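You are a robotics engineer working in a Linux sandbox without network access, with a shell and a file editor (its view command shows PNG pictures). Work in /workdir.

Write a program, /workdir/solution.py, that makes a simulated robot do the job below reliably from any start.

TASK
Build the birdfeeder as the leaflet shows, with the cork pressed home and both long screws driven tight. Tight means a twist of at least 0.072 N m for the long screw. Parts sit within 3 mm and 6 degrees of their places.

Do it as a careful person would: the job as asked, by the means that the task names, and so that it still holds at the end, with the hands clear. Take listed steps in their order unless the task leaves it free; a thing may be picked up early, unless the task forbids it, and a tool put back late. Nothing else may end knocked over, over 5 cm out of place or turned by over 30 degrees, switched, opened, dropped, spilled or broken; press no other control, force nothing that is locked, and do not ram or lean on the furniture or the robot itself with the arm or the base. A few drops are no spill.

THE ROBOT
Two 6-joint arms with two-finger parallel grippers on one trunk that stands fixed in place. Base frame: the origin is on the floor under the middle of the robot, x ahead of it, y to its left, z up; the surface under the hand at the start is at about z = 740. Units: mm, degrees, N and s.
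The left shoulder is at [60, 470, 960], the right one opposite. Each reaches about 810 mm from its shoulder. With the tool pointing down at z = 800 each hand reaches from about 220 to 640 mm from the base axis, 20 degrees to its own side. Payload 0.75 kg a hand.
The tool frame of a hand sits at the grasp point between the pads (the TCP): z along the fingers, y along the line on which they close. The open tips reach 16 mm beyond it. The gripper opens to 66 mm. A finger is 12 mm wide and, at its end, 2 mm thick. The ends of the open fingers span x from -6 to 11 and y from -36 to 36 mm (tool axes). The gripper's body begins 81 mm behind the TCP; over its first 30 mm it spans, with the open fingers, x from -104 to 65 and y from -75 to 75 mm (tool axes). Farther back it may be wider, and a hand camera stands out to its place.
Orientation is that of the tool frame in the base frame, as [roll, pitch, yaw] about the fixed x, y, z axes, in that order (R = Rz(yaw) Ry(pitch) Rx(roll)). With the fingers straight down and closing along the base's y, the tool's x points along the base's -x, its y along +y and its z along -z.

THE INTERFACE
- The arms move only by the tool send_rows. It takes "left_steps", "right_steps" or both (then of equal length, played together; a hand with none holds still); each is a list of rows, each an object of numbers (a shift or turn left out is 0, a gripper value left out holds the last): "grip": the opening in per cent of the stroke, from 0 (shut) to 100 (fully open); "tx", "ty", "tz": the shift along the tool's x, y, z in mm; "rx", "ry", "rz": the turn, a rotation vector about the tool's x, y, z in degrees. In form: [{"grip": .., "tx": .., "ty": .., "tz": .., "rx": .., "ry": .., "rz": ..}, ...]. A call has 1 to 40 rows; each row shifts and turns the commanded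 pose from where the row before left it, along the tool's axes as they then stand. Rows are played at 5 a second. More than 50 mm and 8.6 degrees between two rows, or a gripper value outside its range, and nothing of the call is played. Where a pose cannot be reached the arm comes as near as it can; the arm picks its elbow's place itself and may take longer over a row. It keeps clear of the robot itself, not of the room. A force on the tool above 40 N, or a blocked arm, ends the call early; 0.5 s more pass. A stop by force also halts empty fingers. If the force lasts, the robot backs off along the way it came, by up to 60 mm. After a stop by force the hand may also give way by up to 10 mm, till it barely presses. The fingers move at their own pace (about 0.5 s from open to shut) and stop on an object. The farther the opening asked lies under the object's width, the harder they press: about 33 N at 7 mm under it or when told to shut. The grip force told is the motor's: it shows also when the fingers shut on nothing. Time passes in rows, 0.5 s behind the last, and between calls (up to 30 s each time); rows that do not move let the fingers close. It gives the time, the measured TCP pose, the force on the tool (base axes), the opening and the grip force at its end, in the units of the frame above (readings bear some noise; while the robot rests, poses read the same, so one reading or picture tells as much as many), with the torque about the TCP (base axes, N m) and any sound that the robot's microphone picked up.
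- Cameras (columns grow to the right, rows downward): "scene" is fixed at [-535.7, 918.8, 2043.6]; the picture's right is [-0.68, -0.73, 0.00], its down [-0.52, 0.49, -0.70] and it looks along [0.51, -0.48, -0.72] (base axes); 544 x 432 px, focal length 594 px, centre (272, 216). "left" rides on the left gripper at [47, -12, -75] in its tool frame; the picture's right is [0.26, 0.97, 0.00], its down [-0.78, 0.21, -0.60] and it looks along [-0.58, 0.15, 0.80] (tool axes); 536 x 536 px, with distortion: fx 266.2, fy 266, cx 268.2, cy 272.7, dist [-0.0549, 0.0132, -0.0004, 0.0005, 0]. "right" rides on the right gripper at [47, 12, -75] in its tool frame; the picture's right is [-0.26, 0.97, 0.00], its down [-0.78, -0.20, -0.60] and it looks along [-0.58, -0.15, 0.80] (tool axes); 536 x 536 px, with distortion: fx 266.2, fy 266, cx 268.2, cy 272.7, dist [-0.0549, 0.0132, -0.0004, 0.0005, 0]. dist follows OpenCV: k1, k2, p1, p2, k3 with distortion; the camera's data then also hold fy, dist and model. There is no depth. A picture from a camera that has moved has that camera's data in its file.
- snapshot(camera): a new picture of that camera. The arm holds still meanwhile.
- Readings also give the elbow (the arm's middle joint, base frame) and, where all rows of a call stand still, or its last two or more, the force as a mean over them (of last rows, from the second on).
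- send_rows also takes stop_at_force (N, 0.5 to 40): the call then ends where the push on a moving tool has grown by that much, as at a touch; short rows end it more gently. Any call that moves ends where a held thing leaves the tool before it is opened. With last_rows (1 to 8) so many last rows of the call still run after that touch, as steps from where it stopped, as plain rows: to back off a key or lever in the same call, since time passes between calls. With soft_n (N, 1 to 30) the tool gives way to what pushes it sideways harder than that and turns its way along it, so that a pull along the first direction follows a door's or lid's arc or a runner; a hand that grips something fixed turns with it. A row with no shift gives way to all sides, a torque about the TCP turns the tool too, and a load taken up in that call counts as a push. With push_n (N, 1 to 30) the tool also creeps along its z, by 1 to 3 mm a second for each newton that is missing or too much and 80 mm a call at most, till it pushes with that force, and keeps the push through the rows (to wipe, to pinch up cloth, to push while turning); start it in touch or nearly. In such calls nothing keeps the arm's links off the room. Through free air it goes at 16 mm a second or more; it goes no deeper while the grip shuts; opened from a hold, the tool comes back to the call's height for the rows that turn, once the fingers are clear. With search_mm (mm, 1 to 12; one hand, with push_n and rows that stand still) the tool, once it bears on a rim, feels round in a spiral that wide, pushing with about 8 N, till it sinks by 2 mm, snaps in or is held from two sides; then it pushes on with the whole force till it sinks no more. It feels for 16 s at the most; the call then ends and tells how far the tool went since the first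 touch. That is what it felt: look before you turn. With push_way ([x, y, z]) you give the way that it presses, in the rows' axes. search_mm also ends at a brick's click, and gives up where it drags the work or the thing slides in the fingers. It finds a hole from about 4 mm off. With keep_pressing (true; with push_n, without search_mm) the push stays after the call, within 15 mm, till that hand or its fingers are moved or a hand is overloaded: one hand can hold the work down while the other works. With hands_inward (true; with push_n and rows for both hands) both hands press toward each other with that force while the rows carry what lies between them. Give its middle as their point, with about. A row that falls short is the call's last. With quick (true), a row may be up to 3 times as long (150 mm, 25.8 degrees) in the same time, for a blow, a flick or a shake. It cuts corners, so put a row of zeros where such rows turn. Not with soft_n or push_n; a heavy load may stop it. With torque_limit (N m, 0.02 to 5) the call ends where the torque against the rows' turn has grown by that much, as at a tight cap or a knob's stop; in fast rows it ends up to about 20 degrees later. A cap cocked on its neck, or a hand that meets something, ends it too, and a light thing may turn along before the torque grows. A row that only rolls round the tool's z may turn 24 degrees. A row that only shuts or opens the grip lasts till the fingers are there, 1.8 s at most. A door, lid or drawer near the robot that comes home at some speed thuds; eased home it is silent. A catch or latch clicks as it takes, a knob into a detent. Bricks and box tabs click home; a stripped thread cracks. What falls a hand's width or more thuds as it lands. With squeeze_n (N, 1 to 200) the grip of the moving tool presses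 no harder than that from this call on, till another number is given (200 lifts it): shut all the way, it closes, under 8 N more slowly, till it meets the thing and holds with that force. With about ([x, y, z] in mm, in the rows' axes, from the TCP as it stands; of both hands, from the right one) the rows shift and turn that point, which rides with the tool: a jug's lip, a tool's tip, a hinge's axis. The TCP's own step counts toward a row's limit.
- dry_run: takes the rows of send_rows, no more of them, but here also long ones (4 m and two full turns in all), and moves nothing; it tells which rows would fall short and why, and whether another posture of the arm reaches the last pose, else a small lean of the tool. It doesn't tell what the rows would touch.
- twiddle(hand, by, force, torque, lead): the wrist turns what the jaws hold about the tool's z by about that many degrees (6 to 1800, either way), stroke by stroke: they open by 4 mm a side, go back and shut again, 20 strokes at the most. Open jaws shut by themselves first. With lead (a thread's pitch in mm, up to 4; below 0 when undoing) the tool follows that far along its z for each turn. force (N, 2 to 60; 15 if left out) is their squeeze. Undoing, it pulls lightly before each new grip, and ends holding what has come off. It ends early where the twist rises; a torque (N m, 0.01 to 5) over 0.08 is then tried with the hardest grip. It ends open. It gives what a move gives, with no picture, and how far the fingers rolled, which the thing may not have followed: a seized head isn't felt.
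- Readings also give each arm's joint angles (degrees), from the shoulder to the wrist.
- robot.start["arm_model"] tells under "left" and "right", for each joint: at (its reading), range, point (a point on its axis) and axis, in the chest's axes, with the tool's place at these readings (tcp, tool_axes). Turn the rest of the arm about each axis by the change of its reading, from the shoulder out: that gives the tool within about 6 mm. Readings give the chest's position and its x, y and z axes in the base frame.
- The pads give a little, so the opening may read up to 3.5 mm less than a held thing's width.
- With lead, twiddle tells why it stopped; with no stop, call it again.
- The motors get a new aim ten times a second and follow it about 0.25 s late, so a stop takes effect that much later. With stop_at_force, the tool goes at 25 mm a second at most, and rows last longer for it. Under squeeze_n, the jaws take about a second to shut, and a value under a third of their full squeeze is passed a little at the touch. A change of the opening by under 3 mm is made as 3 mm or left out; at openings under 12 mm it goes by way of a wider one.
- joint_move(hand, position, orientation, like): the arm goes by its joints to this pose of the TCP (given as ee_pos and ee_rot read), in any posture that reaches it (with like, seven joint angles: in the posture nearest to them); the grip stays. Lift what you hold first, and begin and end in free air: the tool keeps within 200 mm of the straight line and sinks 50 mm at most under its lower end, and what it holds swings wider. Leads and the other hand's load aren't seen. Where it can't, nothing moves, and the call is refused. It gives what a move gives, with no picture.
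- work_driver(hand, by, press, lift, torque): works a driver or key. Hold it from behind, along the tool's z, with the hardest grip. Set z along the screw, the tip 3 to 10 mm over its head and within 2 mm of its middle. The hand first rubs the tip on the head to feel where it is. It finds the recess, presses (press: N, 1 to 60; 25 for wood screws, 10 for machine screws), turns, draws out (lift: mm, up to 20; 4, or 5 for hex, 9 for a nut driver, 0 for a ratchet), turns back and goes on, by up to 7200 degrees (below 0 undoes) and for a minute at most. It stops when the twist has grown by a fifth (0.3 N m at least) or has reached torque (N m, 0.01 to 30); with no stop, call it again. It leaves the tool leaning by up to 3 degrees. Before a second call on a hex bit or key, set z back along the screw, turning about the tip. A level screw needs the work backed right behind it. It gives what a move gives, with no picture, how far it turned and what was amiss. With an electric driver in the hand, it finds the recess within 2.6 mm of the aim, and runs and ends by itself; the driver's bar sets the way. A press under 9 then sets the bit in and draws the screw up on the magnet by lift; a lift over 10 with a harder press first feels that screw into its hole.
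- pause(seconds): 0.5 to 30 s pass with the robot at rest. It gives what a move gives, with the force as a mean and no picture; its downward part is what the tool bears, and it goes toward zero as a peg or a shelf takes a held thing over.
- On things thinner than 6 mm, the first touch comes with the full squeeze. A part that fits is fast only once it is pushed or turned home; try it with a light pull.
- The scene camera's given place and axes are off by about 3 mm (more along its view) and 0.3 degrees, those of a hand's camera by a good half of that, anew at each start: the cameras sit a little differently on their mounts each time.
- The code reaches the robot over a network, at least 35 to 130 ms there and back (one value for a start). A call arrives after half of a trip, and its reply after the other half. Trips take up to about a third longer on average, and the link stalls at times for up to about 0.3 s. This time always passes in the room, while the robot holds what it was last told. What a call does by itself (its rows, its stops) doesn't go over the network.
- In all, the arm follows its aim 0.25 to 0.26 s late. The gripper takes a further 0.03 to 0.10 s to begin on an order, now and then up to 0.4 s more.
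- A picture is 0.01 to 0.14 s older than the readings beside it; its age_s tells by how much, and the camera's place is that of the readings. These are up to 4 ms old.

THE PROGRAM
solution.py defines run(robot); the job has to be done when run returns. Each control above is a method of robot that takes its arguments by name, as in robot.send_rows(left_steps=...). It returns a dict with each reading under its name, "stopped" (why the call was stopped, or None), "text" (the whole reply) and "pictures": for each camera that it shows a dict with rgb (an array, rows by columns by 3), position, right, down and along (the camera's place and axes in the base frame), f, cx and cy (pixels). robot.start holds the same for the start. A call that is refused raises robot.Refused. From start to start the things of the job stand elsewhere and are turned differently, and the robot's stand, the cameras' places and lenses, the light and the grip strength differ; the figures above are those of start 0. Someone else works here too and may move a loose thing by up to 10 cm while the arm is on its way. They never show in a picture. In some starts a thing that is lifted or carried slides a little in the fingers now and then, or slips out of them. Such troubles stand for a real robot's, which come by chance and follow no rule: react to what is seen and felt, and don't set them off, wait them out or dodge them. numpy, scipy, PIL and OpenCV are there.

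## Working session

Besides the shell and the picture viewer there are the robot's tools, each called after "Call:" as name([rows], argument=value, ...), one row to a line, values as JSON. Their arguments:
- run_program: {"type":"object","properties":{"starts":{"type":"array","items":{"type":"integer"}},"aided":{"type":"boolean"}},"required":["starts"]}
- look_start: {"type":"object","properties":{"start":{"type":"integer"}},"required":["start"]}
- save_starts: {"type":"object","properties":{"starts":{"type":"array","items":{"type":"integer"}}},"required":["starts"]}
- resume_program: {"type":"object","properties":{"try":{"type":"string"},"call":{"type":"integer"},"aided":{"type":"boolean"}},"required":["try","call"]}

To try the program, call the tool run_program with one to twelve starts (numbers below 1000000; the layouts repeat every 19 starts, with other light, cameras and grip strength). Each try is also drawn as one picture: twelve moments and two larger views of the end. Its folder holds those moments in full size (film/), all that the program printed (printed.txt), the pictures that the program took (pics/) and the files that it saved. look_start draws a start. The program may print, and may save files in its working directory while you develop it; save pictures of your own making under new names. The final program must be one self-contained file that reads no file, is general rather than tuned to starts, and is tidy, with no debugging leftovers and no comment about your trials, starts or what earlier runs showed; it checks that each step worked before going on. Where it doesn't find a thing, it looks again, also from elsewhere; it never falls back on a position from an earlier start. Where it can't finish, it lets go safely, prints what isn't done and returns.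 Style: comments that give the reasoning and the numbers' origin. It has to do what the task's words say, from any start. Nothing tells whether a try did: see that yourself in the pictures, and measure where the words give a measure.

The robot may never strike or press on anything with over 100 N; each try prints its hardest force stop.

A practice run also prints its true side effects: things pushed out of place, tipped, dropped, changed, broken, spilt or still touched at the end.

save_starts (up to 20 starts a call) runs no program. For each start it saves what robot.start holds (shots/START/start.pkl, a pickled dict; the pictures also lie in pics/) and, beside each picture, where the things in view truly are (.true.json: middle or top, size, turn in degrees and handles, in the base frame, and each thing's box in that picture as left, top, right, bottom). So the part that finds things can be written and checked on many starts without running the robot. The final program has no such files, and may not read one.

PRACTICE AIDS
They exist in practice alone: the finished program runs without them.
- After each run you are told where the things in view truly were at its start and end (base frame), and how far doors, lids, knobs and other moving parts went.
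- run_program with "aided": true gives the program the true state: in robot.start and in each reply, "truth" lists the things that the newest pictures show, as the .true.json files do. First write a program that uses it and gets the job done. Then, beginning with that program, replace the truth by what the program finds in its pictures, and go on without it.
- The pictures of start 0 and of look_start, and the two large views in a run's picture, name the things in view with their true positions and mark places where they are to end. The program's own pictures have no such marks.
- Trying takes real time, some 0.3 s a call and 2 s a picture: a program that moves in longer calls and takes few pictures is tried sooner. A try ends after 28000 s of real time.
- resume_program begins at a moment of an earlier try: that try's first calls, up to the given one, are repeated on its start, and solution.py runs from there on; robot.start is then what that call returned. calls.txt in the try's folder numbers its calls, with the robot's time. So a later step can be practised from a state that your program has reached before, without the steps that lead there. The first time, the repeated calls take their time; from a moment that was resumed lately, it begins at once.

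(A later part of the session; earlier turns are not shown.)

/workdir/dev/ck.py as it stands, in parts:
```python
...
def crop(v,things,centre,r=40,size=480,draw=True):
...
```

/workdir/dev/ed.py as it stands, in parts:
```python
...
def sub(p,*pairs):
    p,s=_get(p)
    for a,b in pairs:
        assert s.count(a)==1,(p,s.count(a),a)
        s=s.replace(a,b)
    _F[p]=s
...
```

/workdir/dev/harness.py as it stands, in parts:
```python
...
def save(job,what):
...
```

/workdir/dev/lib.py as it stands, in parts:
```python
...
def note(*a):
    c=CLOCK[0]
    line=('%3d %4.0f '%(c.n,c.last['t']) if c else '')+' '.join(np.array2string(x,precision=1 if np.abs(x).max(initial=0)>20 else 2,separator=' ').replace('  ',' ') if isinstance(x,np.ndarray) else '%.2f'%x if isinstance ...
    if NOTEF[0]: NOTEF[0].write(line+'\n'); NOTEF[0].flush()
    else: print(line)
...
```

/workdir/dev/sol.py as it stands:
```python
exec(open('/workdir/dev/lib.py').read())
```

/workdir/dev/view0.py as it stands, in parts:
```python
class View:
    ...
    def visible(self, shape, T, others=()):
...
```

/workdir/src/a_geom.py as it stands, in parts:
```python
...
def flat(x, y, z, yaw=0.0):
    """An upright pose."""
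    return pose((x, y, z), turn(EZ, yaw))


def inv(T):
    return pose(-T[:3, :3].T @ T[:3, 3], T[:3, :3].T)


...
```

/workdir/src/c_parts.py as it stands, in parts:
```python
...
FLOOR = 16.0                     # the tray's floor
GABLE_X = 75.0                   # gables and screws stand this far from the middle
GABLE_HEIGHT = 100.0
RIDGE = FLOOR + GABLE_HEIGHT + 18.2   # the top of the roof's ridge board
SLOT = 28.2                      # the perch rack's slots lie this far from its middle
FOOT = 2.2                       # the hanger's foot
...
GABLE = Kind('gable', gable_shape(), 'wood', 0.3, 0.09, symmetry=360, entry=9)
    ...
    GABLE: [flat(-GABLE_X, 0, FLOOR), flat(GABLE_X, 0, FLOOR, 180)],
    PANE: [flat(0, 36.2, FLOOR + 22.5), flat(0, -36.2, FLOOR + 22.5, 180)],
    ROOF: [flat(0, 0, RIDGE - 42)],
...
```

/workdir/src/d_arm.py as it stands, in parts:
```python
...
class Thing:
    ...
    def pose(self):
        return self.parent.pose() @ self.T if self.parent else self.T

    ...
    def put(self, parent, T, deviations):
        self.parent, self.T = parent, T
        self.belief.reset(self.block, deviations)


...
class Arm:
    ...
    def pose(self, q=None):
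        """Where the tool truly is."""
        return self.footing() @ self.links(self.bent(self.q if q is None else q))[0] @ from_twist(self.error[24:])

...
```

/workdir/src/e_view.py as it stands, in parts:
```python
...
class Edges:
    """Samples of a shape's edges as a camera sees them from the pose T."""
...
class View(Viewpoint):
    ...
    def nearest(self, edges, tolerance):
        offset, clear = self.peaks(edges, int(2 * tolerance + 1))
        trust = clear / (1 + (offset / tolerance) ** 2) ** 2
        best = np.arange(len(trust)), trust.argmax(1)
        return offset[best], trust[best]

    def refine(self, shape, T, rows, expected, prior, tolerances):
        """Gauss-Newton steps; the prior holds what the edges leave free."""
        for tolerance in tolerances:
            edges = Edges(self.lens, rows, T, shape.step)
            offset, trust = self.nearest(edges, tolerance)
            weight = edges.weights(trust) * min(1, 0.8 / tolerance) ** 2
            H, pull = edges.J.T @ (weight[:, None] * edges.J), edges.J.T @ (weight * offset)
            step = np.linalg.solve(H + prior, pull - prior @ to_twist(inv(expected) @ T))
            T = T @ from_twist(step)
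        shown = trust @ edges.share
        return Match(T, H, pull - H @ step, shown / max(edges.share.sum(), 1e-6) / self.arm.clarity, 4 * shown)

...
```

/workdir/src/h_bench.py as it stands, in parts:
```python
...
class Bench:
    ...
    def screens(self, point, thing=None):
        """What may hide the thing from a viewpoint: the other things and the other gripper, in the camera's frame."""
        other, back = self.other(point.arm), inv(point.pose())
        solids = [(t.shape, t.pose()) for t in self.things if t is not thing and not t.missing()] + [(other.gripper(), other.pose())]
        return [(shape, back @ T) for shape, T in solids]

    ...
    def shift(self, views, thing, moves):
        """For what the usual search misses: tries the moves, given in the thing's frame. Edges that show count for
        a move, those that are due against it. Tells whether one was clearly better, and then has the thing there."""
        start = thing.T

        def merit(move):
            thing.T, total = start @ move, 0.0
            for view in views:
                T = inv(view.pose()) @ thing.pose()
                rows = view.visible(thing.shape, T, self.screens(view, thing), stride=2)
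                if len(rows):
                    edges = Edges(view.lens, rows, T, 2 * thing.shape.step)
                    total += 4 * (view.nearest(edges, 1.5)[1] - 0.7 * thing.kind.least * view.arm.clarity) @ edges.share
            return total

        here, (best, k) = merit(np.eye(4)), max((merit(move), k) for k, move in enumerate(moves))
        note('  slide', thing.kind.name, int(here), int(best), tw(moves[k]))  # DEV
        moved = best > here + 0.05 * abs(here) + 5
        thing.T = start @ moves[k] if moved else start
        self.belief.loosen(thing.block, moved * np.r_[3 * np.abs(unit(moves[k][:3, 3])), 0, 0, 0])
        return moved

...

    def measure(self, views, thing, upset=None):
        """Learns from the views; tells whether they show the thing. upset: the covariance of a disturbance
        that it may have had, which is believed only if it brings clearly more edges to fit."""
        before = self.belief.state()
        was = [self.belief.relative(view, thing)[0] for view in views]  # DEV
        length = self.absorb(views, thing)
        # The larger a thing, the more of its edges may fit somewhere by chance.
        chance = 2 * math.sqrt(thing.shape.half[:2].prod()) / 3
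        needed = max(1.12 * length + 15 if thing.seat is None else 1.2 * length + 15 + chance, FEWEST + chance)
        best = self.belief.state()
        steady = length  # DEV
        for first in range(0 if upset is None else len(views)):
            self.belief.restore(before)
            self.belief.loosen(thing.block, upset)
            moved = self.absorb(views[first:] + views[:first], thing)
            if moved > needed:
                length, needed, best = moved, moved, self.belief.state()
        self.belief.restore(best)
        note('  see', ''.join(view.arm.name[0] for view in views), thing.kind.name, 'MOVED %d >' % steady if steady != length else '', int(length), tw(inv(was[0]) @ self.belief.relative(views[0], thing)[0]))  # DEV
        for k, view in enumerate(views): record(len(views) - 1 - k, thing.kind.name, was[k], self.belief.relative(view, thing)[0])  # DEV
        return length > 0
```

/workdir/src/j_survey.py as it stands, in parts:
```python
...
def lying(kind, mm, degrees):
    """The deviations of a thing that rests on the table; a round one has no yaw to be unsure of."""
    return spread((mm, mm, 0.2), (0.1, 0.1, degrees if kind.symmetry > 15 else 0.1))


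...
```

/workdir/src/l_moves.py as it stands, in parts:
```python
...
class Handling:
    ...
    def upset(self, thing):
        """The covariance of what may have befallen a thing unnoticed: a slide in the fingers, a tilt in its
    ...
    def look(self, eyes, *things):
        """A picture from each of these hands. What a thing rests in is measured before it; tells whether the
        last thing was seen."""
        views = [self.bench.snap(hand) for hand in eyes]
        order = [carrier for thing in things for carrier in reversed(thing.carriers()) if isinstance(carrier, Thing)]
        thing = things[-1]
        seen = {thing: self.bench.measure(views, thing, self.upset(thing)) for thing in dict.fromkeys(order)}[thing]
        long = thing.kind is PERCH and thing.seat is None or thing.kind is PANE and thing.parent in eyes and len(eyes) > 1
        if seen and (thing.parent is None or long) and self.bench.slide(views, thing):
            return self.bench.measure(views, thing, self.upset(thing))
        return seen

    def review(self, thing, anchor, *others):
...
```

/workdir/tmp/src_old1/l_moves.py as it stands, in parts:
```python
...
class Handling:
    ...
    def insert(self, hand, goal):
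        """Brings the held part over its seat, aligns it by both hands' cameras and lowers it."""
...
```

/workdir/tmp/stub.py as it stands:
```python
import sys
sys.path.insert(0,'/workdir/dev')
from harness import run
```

```bash
cd /workdir; cat dev/ed.py; cat > tmp/e.py <<'E'
exec(open('dev/ed.py').read())
sub('e_view',('''    def refine(self, shape, T, rows, expected, prior, tolerances):
''','''    def evidence(self, kind, T, rows, stride=1):
        """In pixels of edge: samples that show count for the pose, those that do not against it."""
        if not len(rows):
            return 0.0
        edges = Edges(self.lens, rows, T, stride * kind.shape.step)
        return 4 * (self.nearest(edges, 1.5)[1] - 0.7 * kind.least * self.arm.clarity) @ edges.share

    def refine(self, shape, T, rows, expected, prior, tolerances):
'''))
sub('h_bench',('''        """For what the usual search misses: tries the moves, given in the thing's frame. Edges that show count for
        a move, those that are due against it. Tells whether one was clearly better, and then has the thing there."""
''','''        """For what the usual search misses: tries the moves, given in the thing's frame. Tells whether one
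        was clearly better, and then has the thing there."""
'''),('''                rows = view.visible(thing.shape, T, self.screens(view, thing), stride=2)
                if len(rows):
                    edges = Edges(view.lens, rows, T, 2 * thing.shape.step)
                    total += 4 * (view.nearest(edges, 1.5)[1] - 0.7 * thing.kind.least * view.arm.clarity) @ edges.share
''','''                total += view.evidence(thing.kind, T, view.visible(thing.shape, T, self.screens(view, thing), 2), 2)
'''),('''    def measure(self, views, thing, upset=None):
''','''    def faces_away(self, views, gable):
        """Whether the grooves are in the gable's other face. All else fits either way round, so only their
        own edges count; from close above they show as two notches."""
        total = 0.0
        for view, (sign, yaw) in itertools.product(views, ((-1, 0), (1, 180))):
            T = inv(view.pose()) @ gable.pose() @ flat(0, 0, 0, yaw)
            rows = view.visible(gable.shape, T, self.screens(view, gable))
            total += sign * view.evidence(GABLE, T, rows[(rows[:, 0] > 2.9) & (np.abs(np.abs(rows[:, 1]) - GROOVE_Y) < 2.4)])
        note('  faces away?', int(total))  # DEV
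        return total > 0

    def measure(self, views, thing, upset=None):
'''))
sub('c_parts',('''GABLE_HEIGHT = 100.0
''','''GABLE_HEIGHT = 100.0
GROOVE_Y = 36.2                  # the gables' grooves, and so the panes, stand this far from the ridge
'''),('''PANE: [flat(0, 36.2, FLOOR + 22.5), flat(0, -36.2, FLOOR + 22.5, 180)],''','''PANE: [flat(0, GROOVE_Y, FLOOR + 22.5), flat(0, -GROOVE_Y, FLOOR + 22.5, 180)],'''))
sub('l_moves',('''            return self.bench.measure(views, thing, self.upset(thing))
        return seen
''','''            seen = self.bench.measure(views, thing, self.upset(thing))
        if seen and thing.kind is GABLE and thing.parent is None and self.bench.faces_away(views, thing):
            thing.put(None, thing.T @ flat(0, 0, 0, 180), lying(GABLE, 2, 1))
            seen = self.bench.measure(views, thing)
        return seen
'''))
E
python tmp/e.py; git diff --no-index --stat bak/src_063 src 2>/dev/null | tail -6
for r in 063_start216 064_start219 064_start220 064_start222 064_start223 063_start212; do echo $r; tail -1 runs/$r/calls.txt; cat runs/$r/printed.txt; done; tail -150 runs/064_start222/calls.txt | awk '{printf "%s:%s:%s ",$1,$2,substr($4,1,4)}'
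```

```text
"edits are kept in memory and written at exit only if all of them applied"
import atexit, sys
_F={}
def _get(p):
    p='/workdir/src/'+p+('' if p.endswith('.py') else '.py')
    if p not in _F: _F[p]=open(p).read()
    return p,_F[p]
def sub(p,*pairs):
    p,s=_get(p)
    for a,b in pairs:
        assert s.count(a)==1,(p,s.count(a),a)
        s=s.replace(a,b)
    _F[p]=s
def between(p,a,b,new):
    p,s=_get(p); i=s.index(a); j=s.index(b,i) if b else len(s); _F[p]=s[:i]+new+s[j:]
def _write():
    if not hasattr(sys,'last_value'):
        for p,s in _F.items(): open(p,'w').write(s)
atexit.register(_write)
063_start216
555 1354.4 s send_rows
The birdfeeder is built.
064_start219
550 1318.5 s send_rows
The birdfeeder is built.
064_start220
572 1385.2 s send_rows
The birdfeeder is built.
064_start222
645 1503.7 s send_rows
The birdfeeder is built.
064_start223
576 1375.2 s send_rows
the base: the fingers do not get to the wedge
The birdfeeder is built.
063_start212
546 1331.9 s send_rows
The birdfeeder is built.
496:1125.2:send 497:1127.3:send 498:1129.1:send 499:1131.9:send 500:1134.4:send 501:1137.0:send 502:1141.0:send 503:1142.2:send 504:1142.2:snap 505:1142.3:snap 506:1143.8:join 507:1147.5:send 508:1150.9:send 509:1158.9:send 510:1161.5:send 511:1168.2:send 512:1171.2:send 513:1177.4:send 514:1180.0:send 515:1180.7:join 516:1185.2:send 517:1188.2:send 518:1192.2:send 519:1194.8:send 520:1198.6:send 521:1201.4:send 522:1205.3:send 523:1207.9:send 524:1208.0:snap 525:1210.3:send 526:1210.5:snap 527:1210.6:snap 528:1215.5:send 529:1215.6:snap 530:1215.7:snap 531:1219.2:send 532:1221.8:send 533:1224.4:send 534:1228.3:send 535:1229.5:send 536:1229.6:snap 537:1229.6:snap 538:1231.2:join 539:1234.4:send 540:1237.6:send 541:1245.5:send 542:1248.1:send 543:1254.7:send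 544:1257.5:send 545:1264.0:send 546:1266.6:send 547:1267.4:join 548:1271.5:send 549:1274.5:send 550:1278.8:send 551:1281.4:send 552:1285.1:send 553:1288.1:send 554:1292.3:send 555:1294.9:send 556:1295.0:snap 557:1297.3:send 558:1297.4:snap 559:1297.5:snap 560:1302.2:send 561:1302.3:snap 562:1302.4:snap 563:1305.9:send 564:1308.5:send 565:1311.0:send 566:1315.0:send 567:1316.2:send 568:1316.2:snap 569:1316.3:snap 570:1317.8:join 571:1320.8:send 572:1324.0:send 573:1331.7:send 574:1334.3:send 575:1341.4:send 576:1344.8:send 577:1350.5:send 578:1353.1:send 579:1353.9:join 580:1358.0:send 581:1361.2:send 582:1365.3:send 583:1367.9:send 584:1371.7:send 585:1374.4:send 586:1378.2:send 587:1380.8:send 588:1380.9:snap 589:1383.1:send 590:1383.4:snap 591:1383.5:snap 592:1388.4:send 593:1390.3:send 594:1390.4:snap 595:1390.5:snap 596:1393.7:send 597:1396.3:send 598:1398.8:send 599:1402.8:send 600:1405.4:send 601:1409.3:send 602:1410.5:send 603:1410.6:snap 604:1410.7:snap 605:1411.5:snap 606:1412.6:join 607:1414.7:send 608:1414.9:snap 609:1415.0:snap 610:1419.9:send 611:1421.8:send 612:1423.7:send 613:1423.8:snap 614:1423.8:snap 615:1426.9:send 616:1429.0:send 617:1430.7:send 618:1433.3:send 619:1435.9:send 620:1438.5:send 621:1441.0:send 622:1443.6:send 623:1444.8:send 624:1444.8:snap 625:1444.9:snap 626:1446.6:join 627:1455.2:send 628:1459.0:send 629:1459.0:snap 630:1459.1:snap 631:1462.9:send 632:1464.8:send 633:1464.9:snap 634:1465.0:snap 635:1468.1:send 636:1470.7:send 637:1473.3:send 638:1475.8:send 639:1476.6:send 640:1477.6:send 641:1482.8:send 642:1484.1:send 643:1492.3:send 644:1501.0:send 645:1503.7:send 
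```

```bash
cd /workdir; ls runs/064_start222/pics/*.png | sed 's/.*\///' | tail -60 | tr '\n' ' '; python - <<'E'
import glob,os
from PIL import Image, ImageDraw
pics=sorted(glob.glob('/workdir/runs/064_start222/pics/*.png'))
pics=[p for p in pics if 'left' in p][-24:]
S=268
out=Image.new('RGB',(6*S,4*S))
for k,p in enumerate(pics):
    a=Image.open(p).convert('RGB').rotate(180).crop((110,130,426,446)).resize((S,S)); ImageDraw.Draw(a).text((5,5),os.path.basename(p),fill='yellow'); out.paste(a,(S*(k%6),S*(k//6)))
out.save('/workdir/tmp/a1.png')
E
```

```text
468_left.png 469_right.png 476_left.png 477_right.png 480_left.png 481_right.png 491_left.png 492_right.png 495_left.png 497_left.png 503_left.png 505_right.png 507_right.png 509_right.png 512_right.png 516_right.png 521_right.png 522_left.png 524_right.png 525_left.png 533_right.png 534_left.png 539_right.png 540_left.png 544_right.png 545_left.png 555_right.png 556_left.png 576_left.png 578_right.png 579_left.png 581_right.png 582_left.png 588_right.png 589_left.png 609_left.png 611_right.png 612_left.png 614_right.png 615_left.png 622_right.png 623_left.png 642_left.png 644_right.png 645_left.png 649_right.png 650_left.png 658_right.png 659_left.png 660_left.png 663_right.png 664_left.png 668_right.png 669_left.png 679_right.png 680_left.png 684_right.png 685_left.png 689_right.png 690_left.png 
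```

View /workdir/tmp/a1.png

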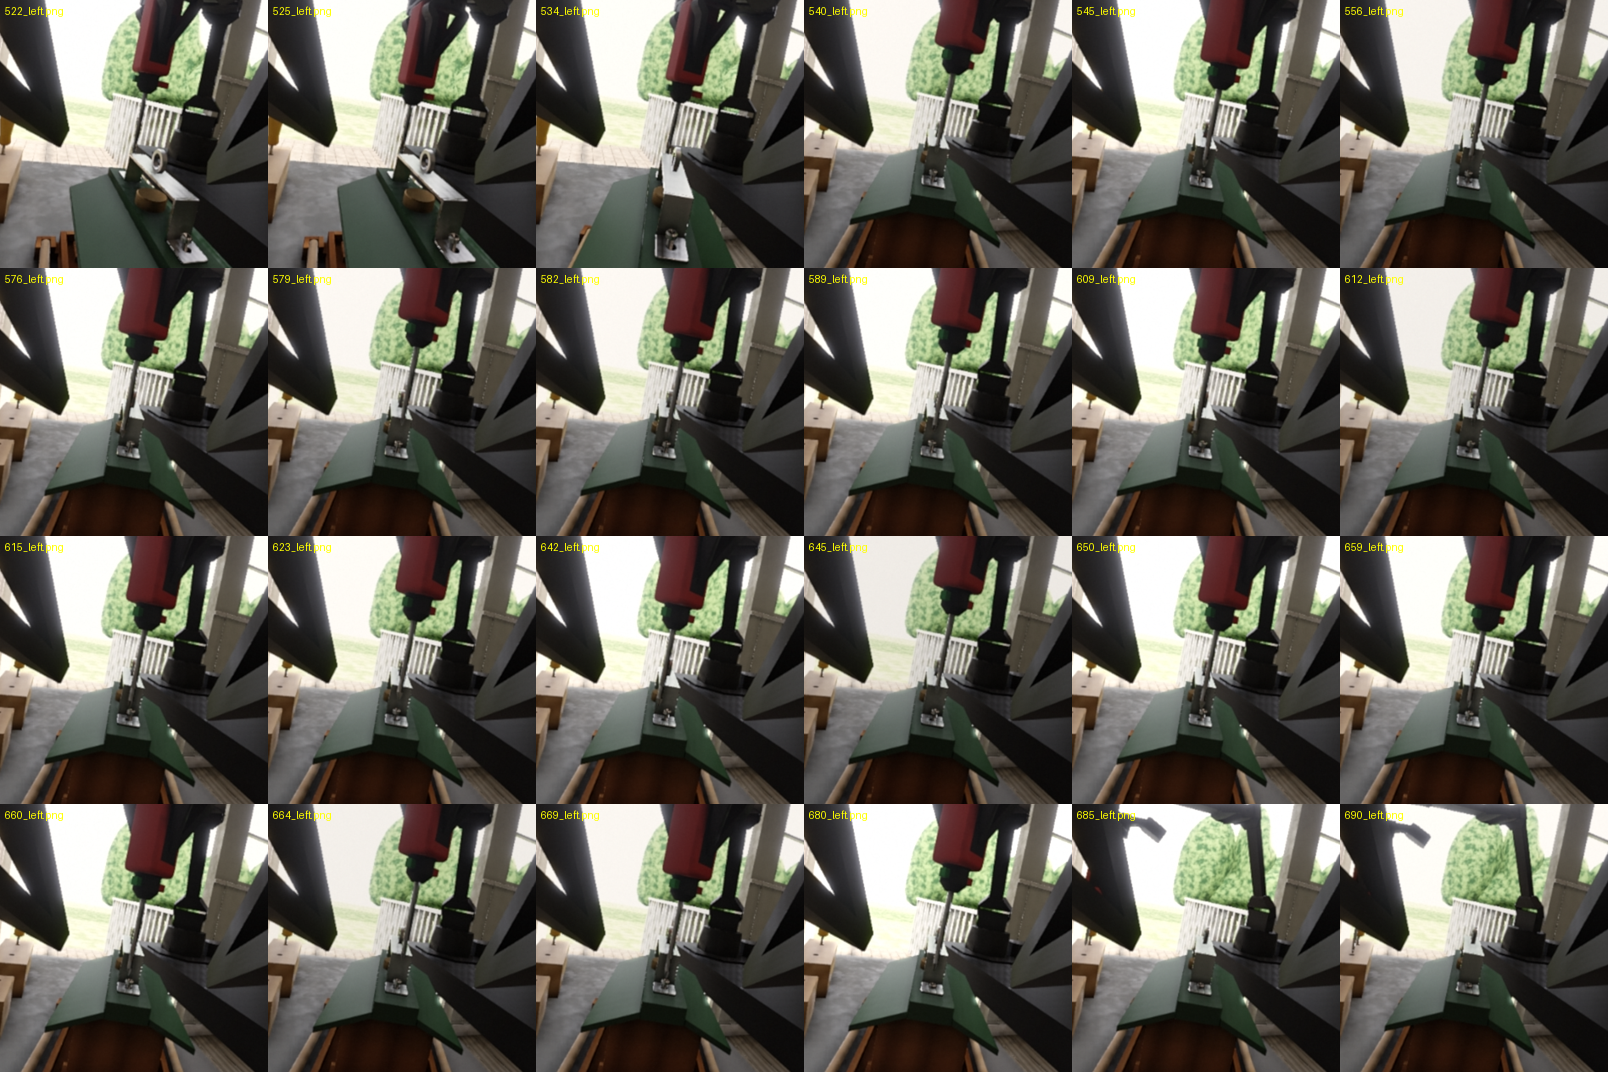

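```bash
cd /workdir; cp tmp/stub.py solution.py; cat tmp/cfg.json; python - <<'E'
import sys; sys.path.insert(0,'/workdir/dev')
import sol; print(sol.GROOVE_Y)
E
df -h /workdir | tail -1
```

```text
{"troubles":8}
36.2
/dev/vda        252G   40G   42G  49% /
```

Call:
run_program(starts=[218,222,216,219,220,223])

```text
start 218: the program ran to its end; ended at 1489 s after 651 calls; force stops 0; side effects: none; picture: runs/065_start218/film.png
truly, at the start (base frame, mm): feeder base middle [366.0, -57.0, 754.0], turned -94.0 degrees; seed wedge middle [198.0, 43.0, 756.0], turned -91.0 degrees; feeder gable middle [414.0, 361.0, 790.0], turned -69.0 degrees; clear pane middle [410.0, 215.0, 782.0], turned -90.0 degrees; feeder perch middle [188.0, 228.0, 746.0], turned -92.0 degrees; feeder gable middle [259.0, 395.0, 790.0], turned -65.0 degrees; clear pane middle [470.0, 215.0, 782.0], turned -90.0 degrees; feeder perch middle [324.0, 230.0, 746.0], turned -92.0 degrees; green feeder roof middle [251.0, -312.0, 761.0], turned -89.0 degrees; feeder hanger middle [408.0, -365.0, 771.0], turned -74.0 degrees; filler cork middle [418.0, -236.0, 752.0], turned -179.0 degrees; long screw middle [480.0, -210.0, 812.0], turned -90.0 degrees; long screw middle [480.0, -260.0, 812.0], turned -90.0 degrees; electric cross screwdriver middle [479.0, -383.0, 899.0], turned -90.0 degrees; way bar (green end pushed in: it drives in; red: o middle [474.0, -383.0, 848.0], slid to 5.0 (shut -5.0, open 5.0); electric cross screwdriver shaft middle [480.0, -383.0, 795.0], turned to 0.0 degrees (shut 0.0, open 360.0)
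truly, at the end (base frame, mm): feeder base middle [347.0, -164.0, 754.0], turned -92.0 degrees; seed wedge middle [347.0, -163.0, 772.0], turned -92.0 degrees; feeder gable middle [349.0, -88.0, 806.0], turned -92.0 degrees; feeder perch middle [253.0, -160.0, 756.0], turned -92.0 degrees; feeder gable middle [345.0, -239.0, 806.0], turned 88.0 degrees; clear pane middle [311.0, -162.0, 812.0], turned -92.0 degrees; feeder perch middle [441.0, -166.0, 756.0], turned 88.0 degrees; green feeder roof middle [347.0, -163.0, 853.0], turned -92.0 degrees; feeder hanger middle [347.0, -163.0, 905.0], turned 88.0 degrees; filler cork middle [347.0, -163.0, 874.0], turned 179.0 degrees; long screw middle [344.0, -239.0, 815.0], turned -9.0 degrees; long screw middle [349.0, -89.0, 815.0], turned -43.0 degrees; electric cross screwdriver middle [478.0, -382.0, 899.0], turned -90.0 degrees; cross screwdriver middle [480.0, -466.0, 841.0], turned -90.0 degrees; way bar (green end pushed in: it drives in; red: o middle [474.0, -383.0, 848.0], slid to 5.0 (shut -5.0, open 5.0); electric cross screwdriver shaft middle [480.0, -383.0, 795.0], turned to -4888.2 degrees (shut 0.0, open 360.0)
truly, parts that move: way bar (green end pushed in: it drives in; red: o slides from -5 (shut) to 5 (open) mm: 5 at the start, 5 to 5 on the way, 5 at the end; electric cross screwdriver shaft turns from 0 (shut) to 360 (open) degrees: 0 at the start, -4888.2 to 0 on the way, -4888.2 at the end
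the perch: the fingers do not get to the perch
the perch: the fingers do not get to the perch
the perch: the fingers do not get to the perch
the perch: the perch is lost
the perch: the perch does not go in
The birdfeeder is built.
calls 651 sim 1489 real 1779 cpu 153 MB 384

start 222: the program ran to its end; ended at 1163 s after 506 calls; force stops 0; side effects: none; picture: runs/065_start222/film.png
truly, at the start (base frame, mm): feeder base middle [473.0, -37.0, 754.0], turned 101.0 degrees; seed wedge middle [296.0, 30.0, 756.0], turned -96.0 degrees; feeder gable middle [605.0, 326.0, 790.0], turned -97.0 degrees; clear pane middle [460.0, 215.0, 782.0], turned -90.0 degrees; feeder perch middle [229.0, 250.0, 746.0], turned -95.0 degrees; feeder gable middle [436.0, 354.0, 790.0], turned -91.0 degrees; clear pane middle [520.0, 215.0, 782.0], turned -90.0 degrees; feeder perch middle [381.0, 217.0, 746.0], turned -97.0 degrees; green feeder roof middle [295.0, -336.0, 761.0], turned -93.0 degrees; feeder hanger middle [447.0, -276.0, 771.0], turned -97.0 degrees; filler cork middle [253.0, -65.0, 752.0], turned -87.0 degrees; long screw middle [530.0, -210.0, 812.0], turned -90.0 degrees; long screw middle [530.0, -260.0, 812.0], turned -90.0 degrees; electric cross screwdriver middle [529.0, -383.0, 899.0], turned -90.0 degrees; way bar (green end pushed in: it drives in; red: o middle [524.0, -383.0, 848.0], slid to 5.0 (shut -5.0, open 5.0); cross screwdriver middle [530.0, -466.0, 841.0], turned -90.0 degrees
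truly, at the end (base frame, mm): feeder base middle [339.0, -160.0, 754.0], turned 87.0 degrees; seed wedge middle [339.0, -160.0, 772.0], turned -93.0 degrees; feeder gable middle [344.0, -85.0, 806.0], turned -93.0 degrees; feeder perch middle [433.0, -164.0, 756.0], turned -93.0 degrees; feeder gable middle [336.0, -235.0, 806.0], turned 87.0 degrees; clear pane middle [304.0, -157.0, 812.0], turned -93.0 degrees; feeder perch middle [245.0, -154.0, 756.0], turned -93.0 degrees; green feeder roof middle [339.0, -159.0, 853.0], turned -93.0 degrees; feeder hanger middle [339.0, -159.0, 905.0], turned -93.0 degrees; filler cork middle [339.0, -159.0, 874.0], turned -90.0 degrees; long screw middle [343.0, -85.0, 815.0], turned -132.0 degrees; long screw middle [335.0, -235.0, 815.0], turned -101.0 degrees; electric cross screwdriver middle [528.0, -381.0, 899.0], turned -90.0 degrees; cross screwdriver middle [530.0, -466.0, 841.0], turned -90.0 degrees; way bar (green end pushed in: it drives in; red: o middle [524.0, -382.0, 848.0], slid to 5.0 (shut -5.0, open 5.0); electric cross screwdriver shaft middle [530.0, -382.0, 795.0], turned to -4759.7 degrees (shut 0.0, open 360.0)
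truly, parts that move: way bar (green end pushed in: it drives in; red: o slides from -5 (shut) to 5 (open) mm: 5 at the start, 5 to 5 on the way, 5 at the end; electric cross screwdriver shaft turns from 0 (shut) to 360 (open) degrees: 0 at the start, -4759.7 to 0 on the way, -4759.7 at the end
The birdfeeder is built.
calls 506 sim 1162 real 1371 cpu 96 MB 372

start 216: the program ran to its end; ended at 1315 s after 550 calls; force stops 0; side effects: none; picture: runs/065_start216/film.png
truly, at the start (base frame, mm): feeder base middle [487.0, 21.0, 754.0], turned -146.0 degrees; seed wedge middle [263.0, 14.0, 756.0], turned -86.0 degrees; feeder gable middle [554.0, 413.0, 790.0], turned -104.0 degrees; clear pane middle [460.0, 265.0, 782.0], turned -90.0 degrees; feeder perch middle [258.0, 306.0, 746.0], turned -93.0 degrees; feeder gable middle [449.0, 487.0, 790.0], turned -106.0 degrees; clear pane middle [520.0, 265.0, 782.0], turned -90.0 degrees; feeder perch middle [414.0, 294.0, 746.0], turned -87.0 degrees; green feeder roof middle [340.0, -299.0, 761.0], turned -89.0 degrees; feeder hanger middle [463.0, -308.0, 771.0], turned -93.0 degrees; filler cork middle [631.0, -182.0, 752.0], turned -16.0 degrees; long screw middle [530.0, -160.0, 812.0], turned -90.0 degrees; long screw middle [530.0, -210.0, 812.0], turned -90.0 degrees; electric cross screwdriver middle [529.0, -333.0, 899.0], turned -90.0 degrees; way bar (green end pushed in: it drives in; red: o middle [524.0, -333.0, 848.0], slid to 5.0 (shut -5.0, open 5.0); electric cross screwdriver shaft middle [530.0, -333.0, 795.0], turned to 0.0 degrees (shut 0.0, open 360.0)
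truly, at the end (base frame, mm): feeder base middle [339.0, -160.0, 754.0], turned -92.0 degrees; seed wedge middle [338.0, -159.0, 772.0], turned -92.0 degrees; feeder gable middle [342.0, -85.0, 806.0], turned -92.0 degrees; feeder perch middle [244.0, -155.0, 756.0], turned -92.0 degrees; feeder gable middle [335.0, -235.0, 806.0], turned 87.0 degrees; clear pane middle [303.0, -158.0, 812.0], turned -93.0 degrees; feeder perch middle [433.0, -163.0, 756.0], turned 88.0 degrees; green feeder roof middle [338.0, -159.0, 853.0], turned -93.0 degrees; feeder hanger middle [338.0, -160.0, 905.0], turned 87.0 degrees; filler cork middle [338.0, -159.0, 874.0], turned 11.0 degrees; long screw middle [342.0, -85.0, 815.0], turned -129.0 degrees; long screw middle [336.0, -235.0, 815.0], turned -139.0 degrees; cross screwdriver middle [530.0, -416.0, 841.0], turned -90.0 degrees; electric cross screwdriver middle [530.0, -334.0, 899.0], turned -91.0 degrees; way bar (green end pushed in: it drives in; red: o middle [525.0, -333.0, 848.0], slid to 5.0 (shut -5.0, open 5.0); electric cross screwdriver shaft middle [530.0, -333.0, 795.0], turned to -4814.2 degrees (shut 0.0, open 360.0)
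truly, parts that move: way bar (green end pushed in: it drives in; red: o slides from -5 (shut) to 5 (open) mm: 5 at the start, 5 to 5 on the way, 5 at the end; electric cross screwdriver shaft turns from 0 (shut) to 360 (open) degrees: 0 at the start, -4814.2 to 0 on the way, -4814.2 at the end
The birdfeeder is built.
calls 550 sim 1316 real 1601 cpu 97 MB 374

start 219: the program ran to its end; ended at 1305 s after 538 calls; force stops 0; side effects: none; picture: runs/065_start219/film.png
truly, at the start (base frame, mm): feeder base middle [477.0, 77.0, 754.0], turned 103.0 degrees; seed wedge middle [285.0, 160.0, 756.0], turned -95.0 degrees; feeder gable middle [541.0, 487.0, 790.0], turned -107.0 degrees; clear pane middle [460.0, 315.0, 782.0], turned -90.0 degrees; feeder perch middle [254.0, 378.0, 746.0], turned -105.0 degrees; feeder gable middle [423.0, 447.0, 790.0], turned -86.0 degrees; clear pane middle [520.0, 315.0, 782.0], turned -90.0 degrees; feeder perch middle [349.0, 340.0, 756.0], turned -90.0 degrees; green feeder roof middle [300.0, -227.0, 761.0], turned -96.0 degrees; feeder hanger middle [461.0, -195.0, 771.0], turned -98.0 degrees; filler cork middle [288.0, -9.0, 752.0], turned -72.0 degrees; long screw middle [530.0, -110.0, 812.0], turned -90.0 degrees; long screw middle [530.0, -160.0, 812.0], turned -90.0 degrees; electric cross screwdriver middle [529.0, -282.0, 899.0], turned -90.0 degrees; way bar (green end pushed in: it drives in; red: o middle [524.0, -282.0, 848.0], slid to 5.0 (shut -5.0, open 5.0); electric cross screwdriver shaft middle [530.0, -282.0, 795.0], turned to 0.0 degrees (shut 0.0, open 360.0)
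truly, at the end (base frame, mm): feeder base middle [343.0, -158.0, 754.0], turned 90.0 degrees; seed wedge middle [343.0, -158.0, 772.0], turned -90.0 degrees; feeder gable middle [343.0, -83.0, 806.0], turned -90.0 degrees; feeder perch middle [249.0, -157.0, 756.0], turned -90.0 degrees; feeder gable middle [343.0, -233.0, 806.0], turned 90.0 degrees; clear pane middle [307.0, -157.0, 812.0], turned -90.0 degrees; feeder perch middle [437.0, -157.0, 756.0], turned -90.0 degrees; green feeder roof middle [343.0, -157.0, 853.0], turned -90.0 degrees; feeder hanger middle [343.0, -158.0, 905.0], turned -90.0 degrees; filler cork middle [343.0, -157.0, 874.0], turned -75.0 degrees; long screw middle [343.0, -233.0, 815.0], turned 125.0 degrees; long screw middle [343.0, -83.0, 815.0], turned -160.0 degrees; cross screwdriver middle [530.0, -366.0, 841.0], turned -90.0 degrees; electric cross screwdriver middle [529.0, -284.0, 899.0], turned -91.0 degrees; way bar (green end pushed in: it drives in; red: o middle [524.0, -283.0, 848.0], slid to 5.0 (shut -5.0, open 5.0); electric cross screwdriver shaft middle [530.0, -283.0, 795.0], turned to -4786.1 degrees (shut 0.0, open 360.0)
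truly, parts that move: way bar (green end pushed in: it drives in; red: o slides from -5 (shut) to 5 (open) mm: 5 at the start, 5 to 5 on the way, 5 at the end; electric cross screwdriver shaft turns from 0 (shut) to 360 (open) degrees: 0 at the start, -4786.1 to 0 on the way, -4786.1 at the end
The birdfeeder is built.
calls 538 sim 1305 real 1497 cpu 98 MB 387

start 220: the program ran to its end; ended at 1324 s after 556 calls; force stops 0; side effects: none; picture: runs/065_start220/film.png
truly, at the start (base frame, mm): feeder base middle [470.0, -36.0, 754.0], turned -95.0 degrees; seed wedge middle [270.0, -22.0, 756.0], turned -121.0 degrees; feeder gable middle [457.0, 403.0, 790.0], turned -81.0 degrees; clear pane middle [460.0, 215.0, 782.0], turned -90.0 degrees; feeder perch middle [257.0, 184.0, 746.0], turned -83.0 degrees; feeder gable middle [317.0, 401.0, 790.0], turned -65.0 degrees; clear pane middle [520.0, 215.0, 782.0], turned -90.0 degrees; feeder perch middle [400.0, 238.0, 746.0], turned -87.0 degrees; green feeder roof middle [387.0, -292.0, 761.0], turned -99.0 degrees; feeder hanger middle [637.0, -126.0, 771.0], turned 76.0 degrees; filler cork middle [262.0, -120.0, 752.0], turned -20.0 degrees; long screw middle [530.0, -210.0, 812.0], turned -90.0 degrees; long screw middle [530.0, -260.0, 812.0], turned -90.0 degrees; electric cross screwdriver middle [529.0, -383.0, 899.0], turned -90.0 degrees; way bar (green end pushed in: it drives in; red: o middle [524.0, -383.0, 848.0], slid to 5.0 (shut -5.0, open 5.0); electric cross screwdriver shaft middle [530.0, -383.0, 795.0], turned to 0.0 degrees (shut 0.0, open 360.0)
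truly, at the end (base frame, mm): feeder base middle [333.0, -160.0, 754.0], turned -92.0 degrees; seed wedge middle [333.0, -159.0, 772.0], turned 88.0 degrees; feeder gable middle [336.0, -84.0, 806.0], turned -92.0 degrees; feeder perch middle [239.0, -156.0, 756.0], turned -92.0 degrees; feeder gable middle [331.0, -234.0, 806.0], turned 88.0 degrees; clear pane middle [297.0, -158.0, 812.0], turned -92.0 degrees; feeder perch middle [428.0, -162.0, 756.0], turned -92.0 degrees; green feeder roof middle [334.0, -159.0, 853.0], turned -92.0 degrees; feeder hanger middle [333.0, -159.0, 905.0], turned 88.0 degrees; filler cork middle [334.0, -159.0, 874.0], turned -23.0 degrees; long screw middle [336.0, -85.0, 815.0], turned -130.0 degrees; long screw middle [331.0, -235.0, 815.0], turned -99.0 degrees; electric cross screwdriver middle [532.0, -381.0, 899.0], turned -91.0 degrees; cross screwdriver middle [530.0, -466.0, 841.0], turned -90.0 degrees; way bar (green end pushed in: it drives in; red: o middle [526.0, -382.0, 849.0], slid to 5.0 (shut -5.0, open 5.0); electric cross screwdriver shaft middle [530.0, -382.0, 795.0], turned to -4665.7 degrees (shut 0.0, open 360.0)
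truly, parts that move: way bar (green end pushed in: it drives in; red: o slides from -5 (shut) to 5 (open) mm: 5 at the start, 5 to 5 on the way, 5 at the end; electric cross screwdriver shaft turns from 0 (shut) to 360 (open) degrees: 0 at the start, -4665.7 to 0 on the way, -4665.7 at the end
the hanger: the right arm was stopped: stopped in row 7 (right hand): the held thing left the tool; the commanded pose is now the measured one
The birdfeeder is built.
calls 556 sim 1324 real 1566 cpu 132 MB 373

start 223: the program ran to its end; ended at 1227 s after 512 calls; force stops 0; side effects: none; picture: runs/065_start223/film.png
truly, at the start (base frame, mm): feeder base middle [429.0, -16.0, 754.0], turned -81.0 degrees; seed wedge middle [247.0, -9.0, 756.0], turned -103.0 degrees; feeder gable middle [533.0, 421.0, 790.0], turned -55.0 degrees; clear pane middle [460.0, 215.0, 782.0], turned -90.0 degrees; feeder perch middle [250.0, 210.0, 746.0], turned -73.0 degrees; feeder gable middle [264.0, 389.0, 790.0], turned -87.0 degrees; clear pane middle [520.0, 215.0, 782.0], turned -90.0 degrees; feeder perch middle [379.0, 244.0, 746.0], turned -91.0 degrees; green feeder roof middle [303.0, -339.0, 761.0], turned -97.0 degrees; feeder hanger middle [446.0, -258.0, 771.0], turned -83.0 degrees; filler cork middle [592.0, 11.0, 752.0], turned -2.0 degrees; long screw middle [530.0, -210.0, 812.0], turned -90.0 degrees; long screw middle [530.0, -260.0, 812.0], turned -90.0 degrees; electric cross screwdriver middle [529.0, -383.0, 899.0], turned -90.0 degrees; way bar (green end pushed in: it drives in; red: o middle [524.0, -383.0, 848.0], slid to 5.0 (shut -5.0, open 5.0); cross screwdriver middle [530.0, -466.0, 841.0], turned -90.0 degrees
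truly, at the end (base frame, mm): feeder base middle [347.0, -174.0, 754.0], turned -92.0 degrees; seed wedge middle [347.0, -173.0, 772.0], turned -92.0 degrees; feeder gable middle [349.0, -98.0, 806.0], turned -92.0 degrees; feeder perch middle [441.0, -175.0, 756.0], turned 88.0 degrees; feeder gable middle [345.0, -248.0, 806.0], turned 88.0 degrees; clear pane middle [311.0, -172.0, 812.0], turned -92.0 degrees; feeder perch middle [253.0, -170.0, 756.0], turned -92.0 degrees; green feeder roof middle [348.0, -173.0, 853.0], turned -92.0 degrees; feeder hanger middle [347.0, -173.0, 905.0], turned -92.0 degrees; filler cork middle [348.0, -173.0, 874.0], turned -4.0 degrees; long screw middle [349.0, -99.0, 815.0], turned -135.0 degrees; long screw middle [345.0, -249.0, 815.0], turned -103.0 degrees; electric cross screwdriver middle [529.0, -380.0, 899.0], turned -90.0 degrees; cross screwdriver middle [530.0, -466.0, 841.0], turned -90.0 degrees; way bar (green end pushed in: it drives in; red: o middle [524.0, -381.0, 848.0], slid to 5.0 (shut -5.0, open 5.0); electric cross screwdriver shaft middle [530.0, -382.0, 795.0], turned to -4669.3 degrees (shut 0.0, open 360.0)
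truly, parts that move: way bar (green end pushed in: it drives in; red: o slides from -5 (shut) to 5 (open) mm: 5 at the start, 5 to 5 on the way, 5 at the end; electric cross screwdriver shaft turns from 0 (shut) to 360 (open) degrees: 0 at the start, -4669.3 to 0 on the way, -4669.3 at the end
The birdfeeder is built.
calls 512 sim 1227 real 1419 cpu 95 MB 384
```

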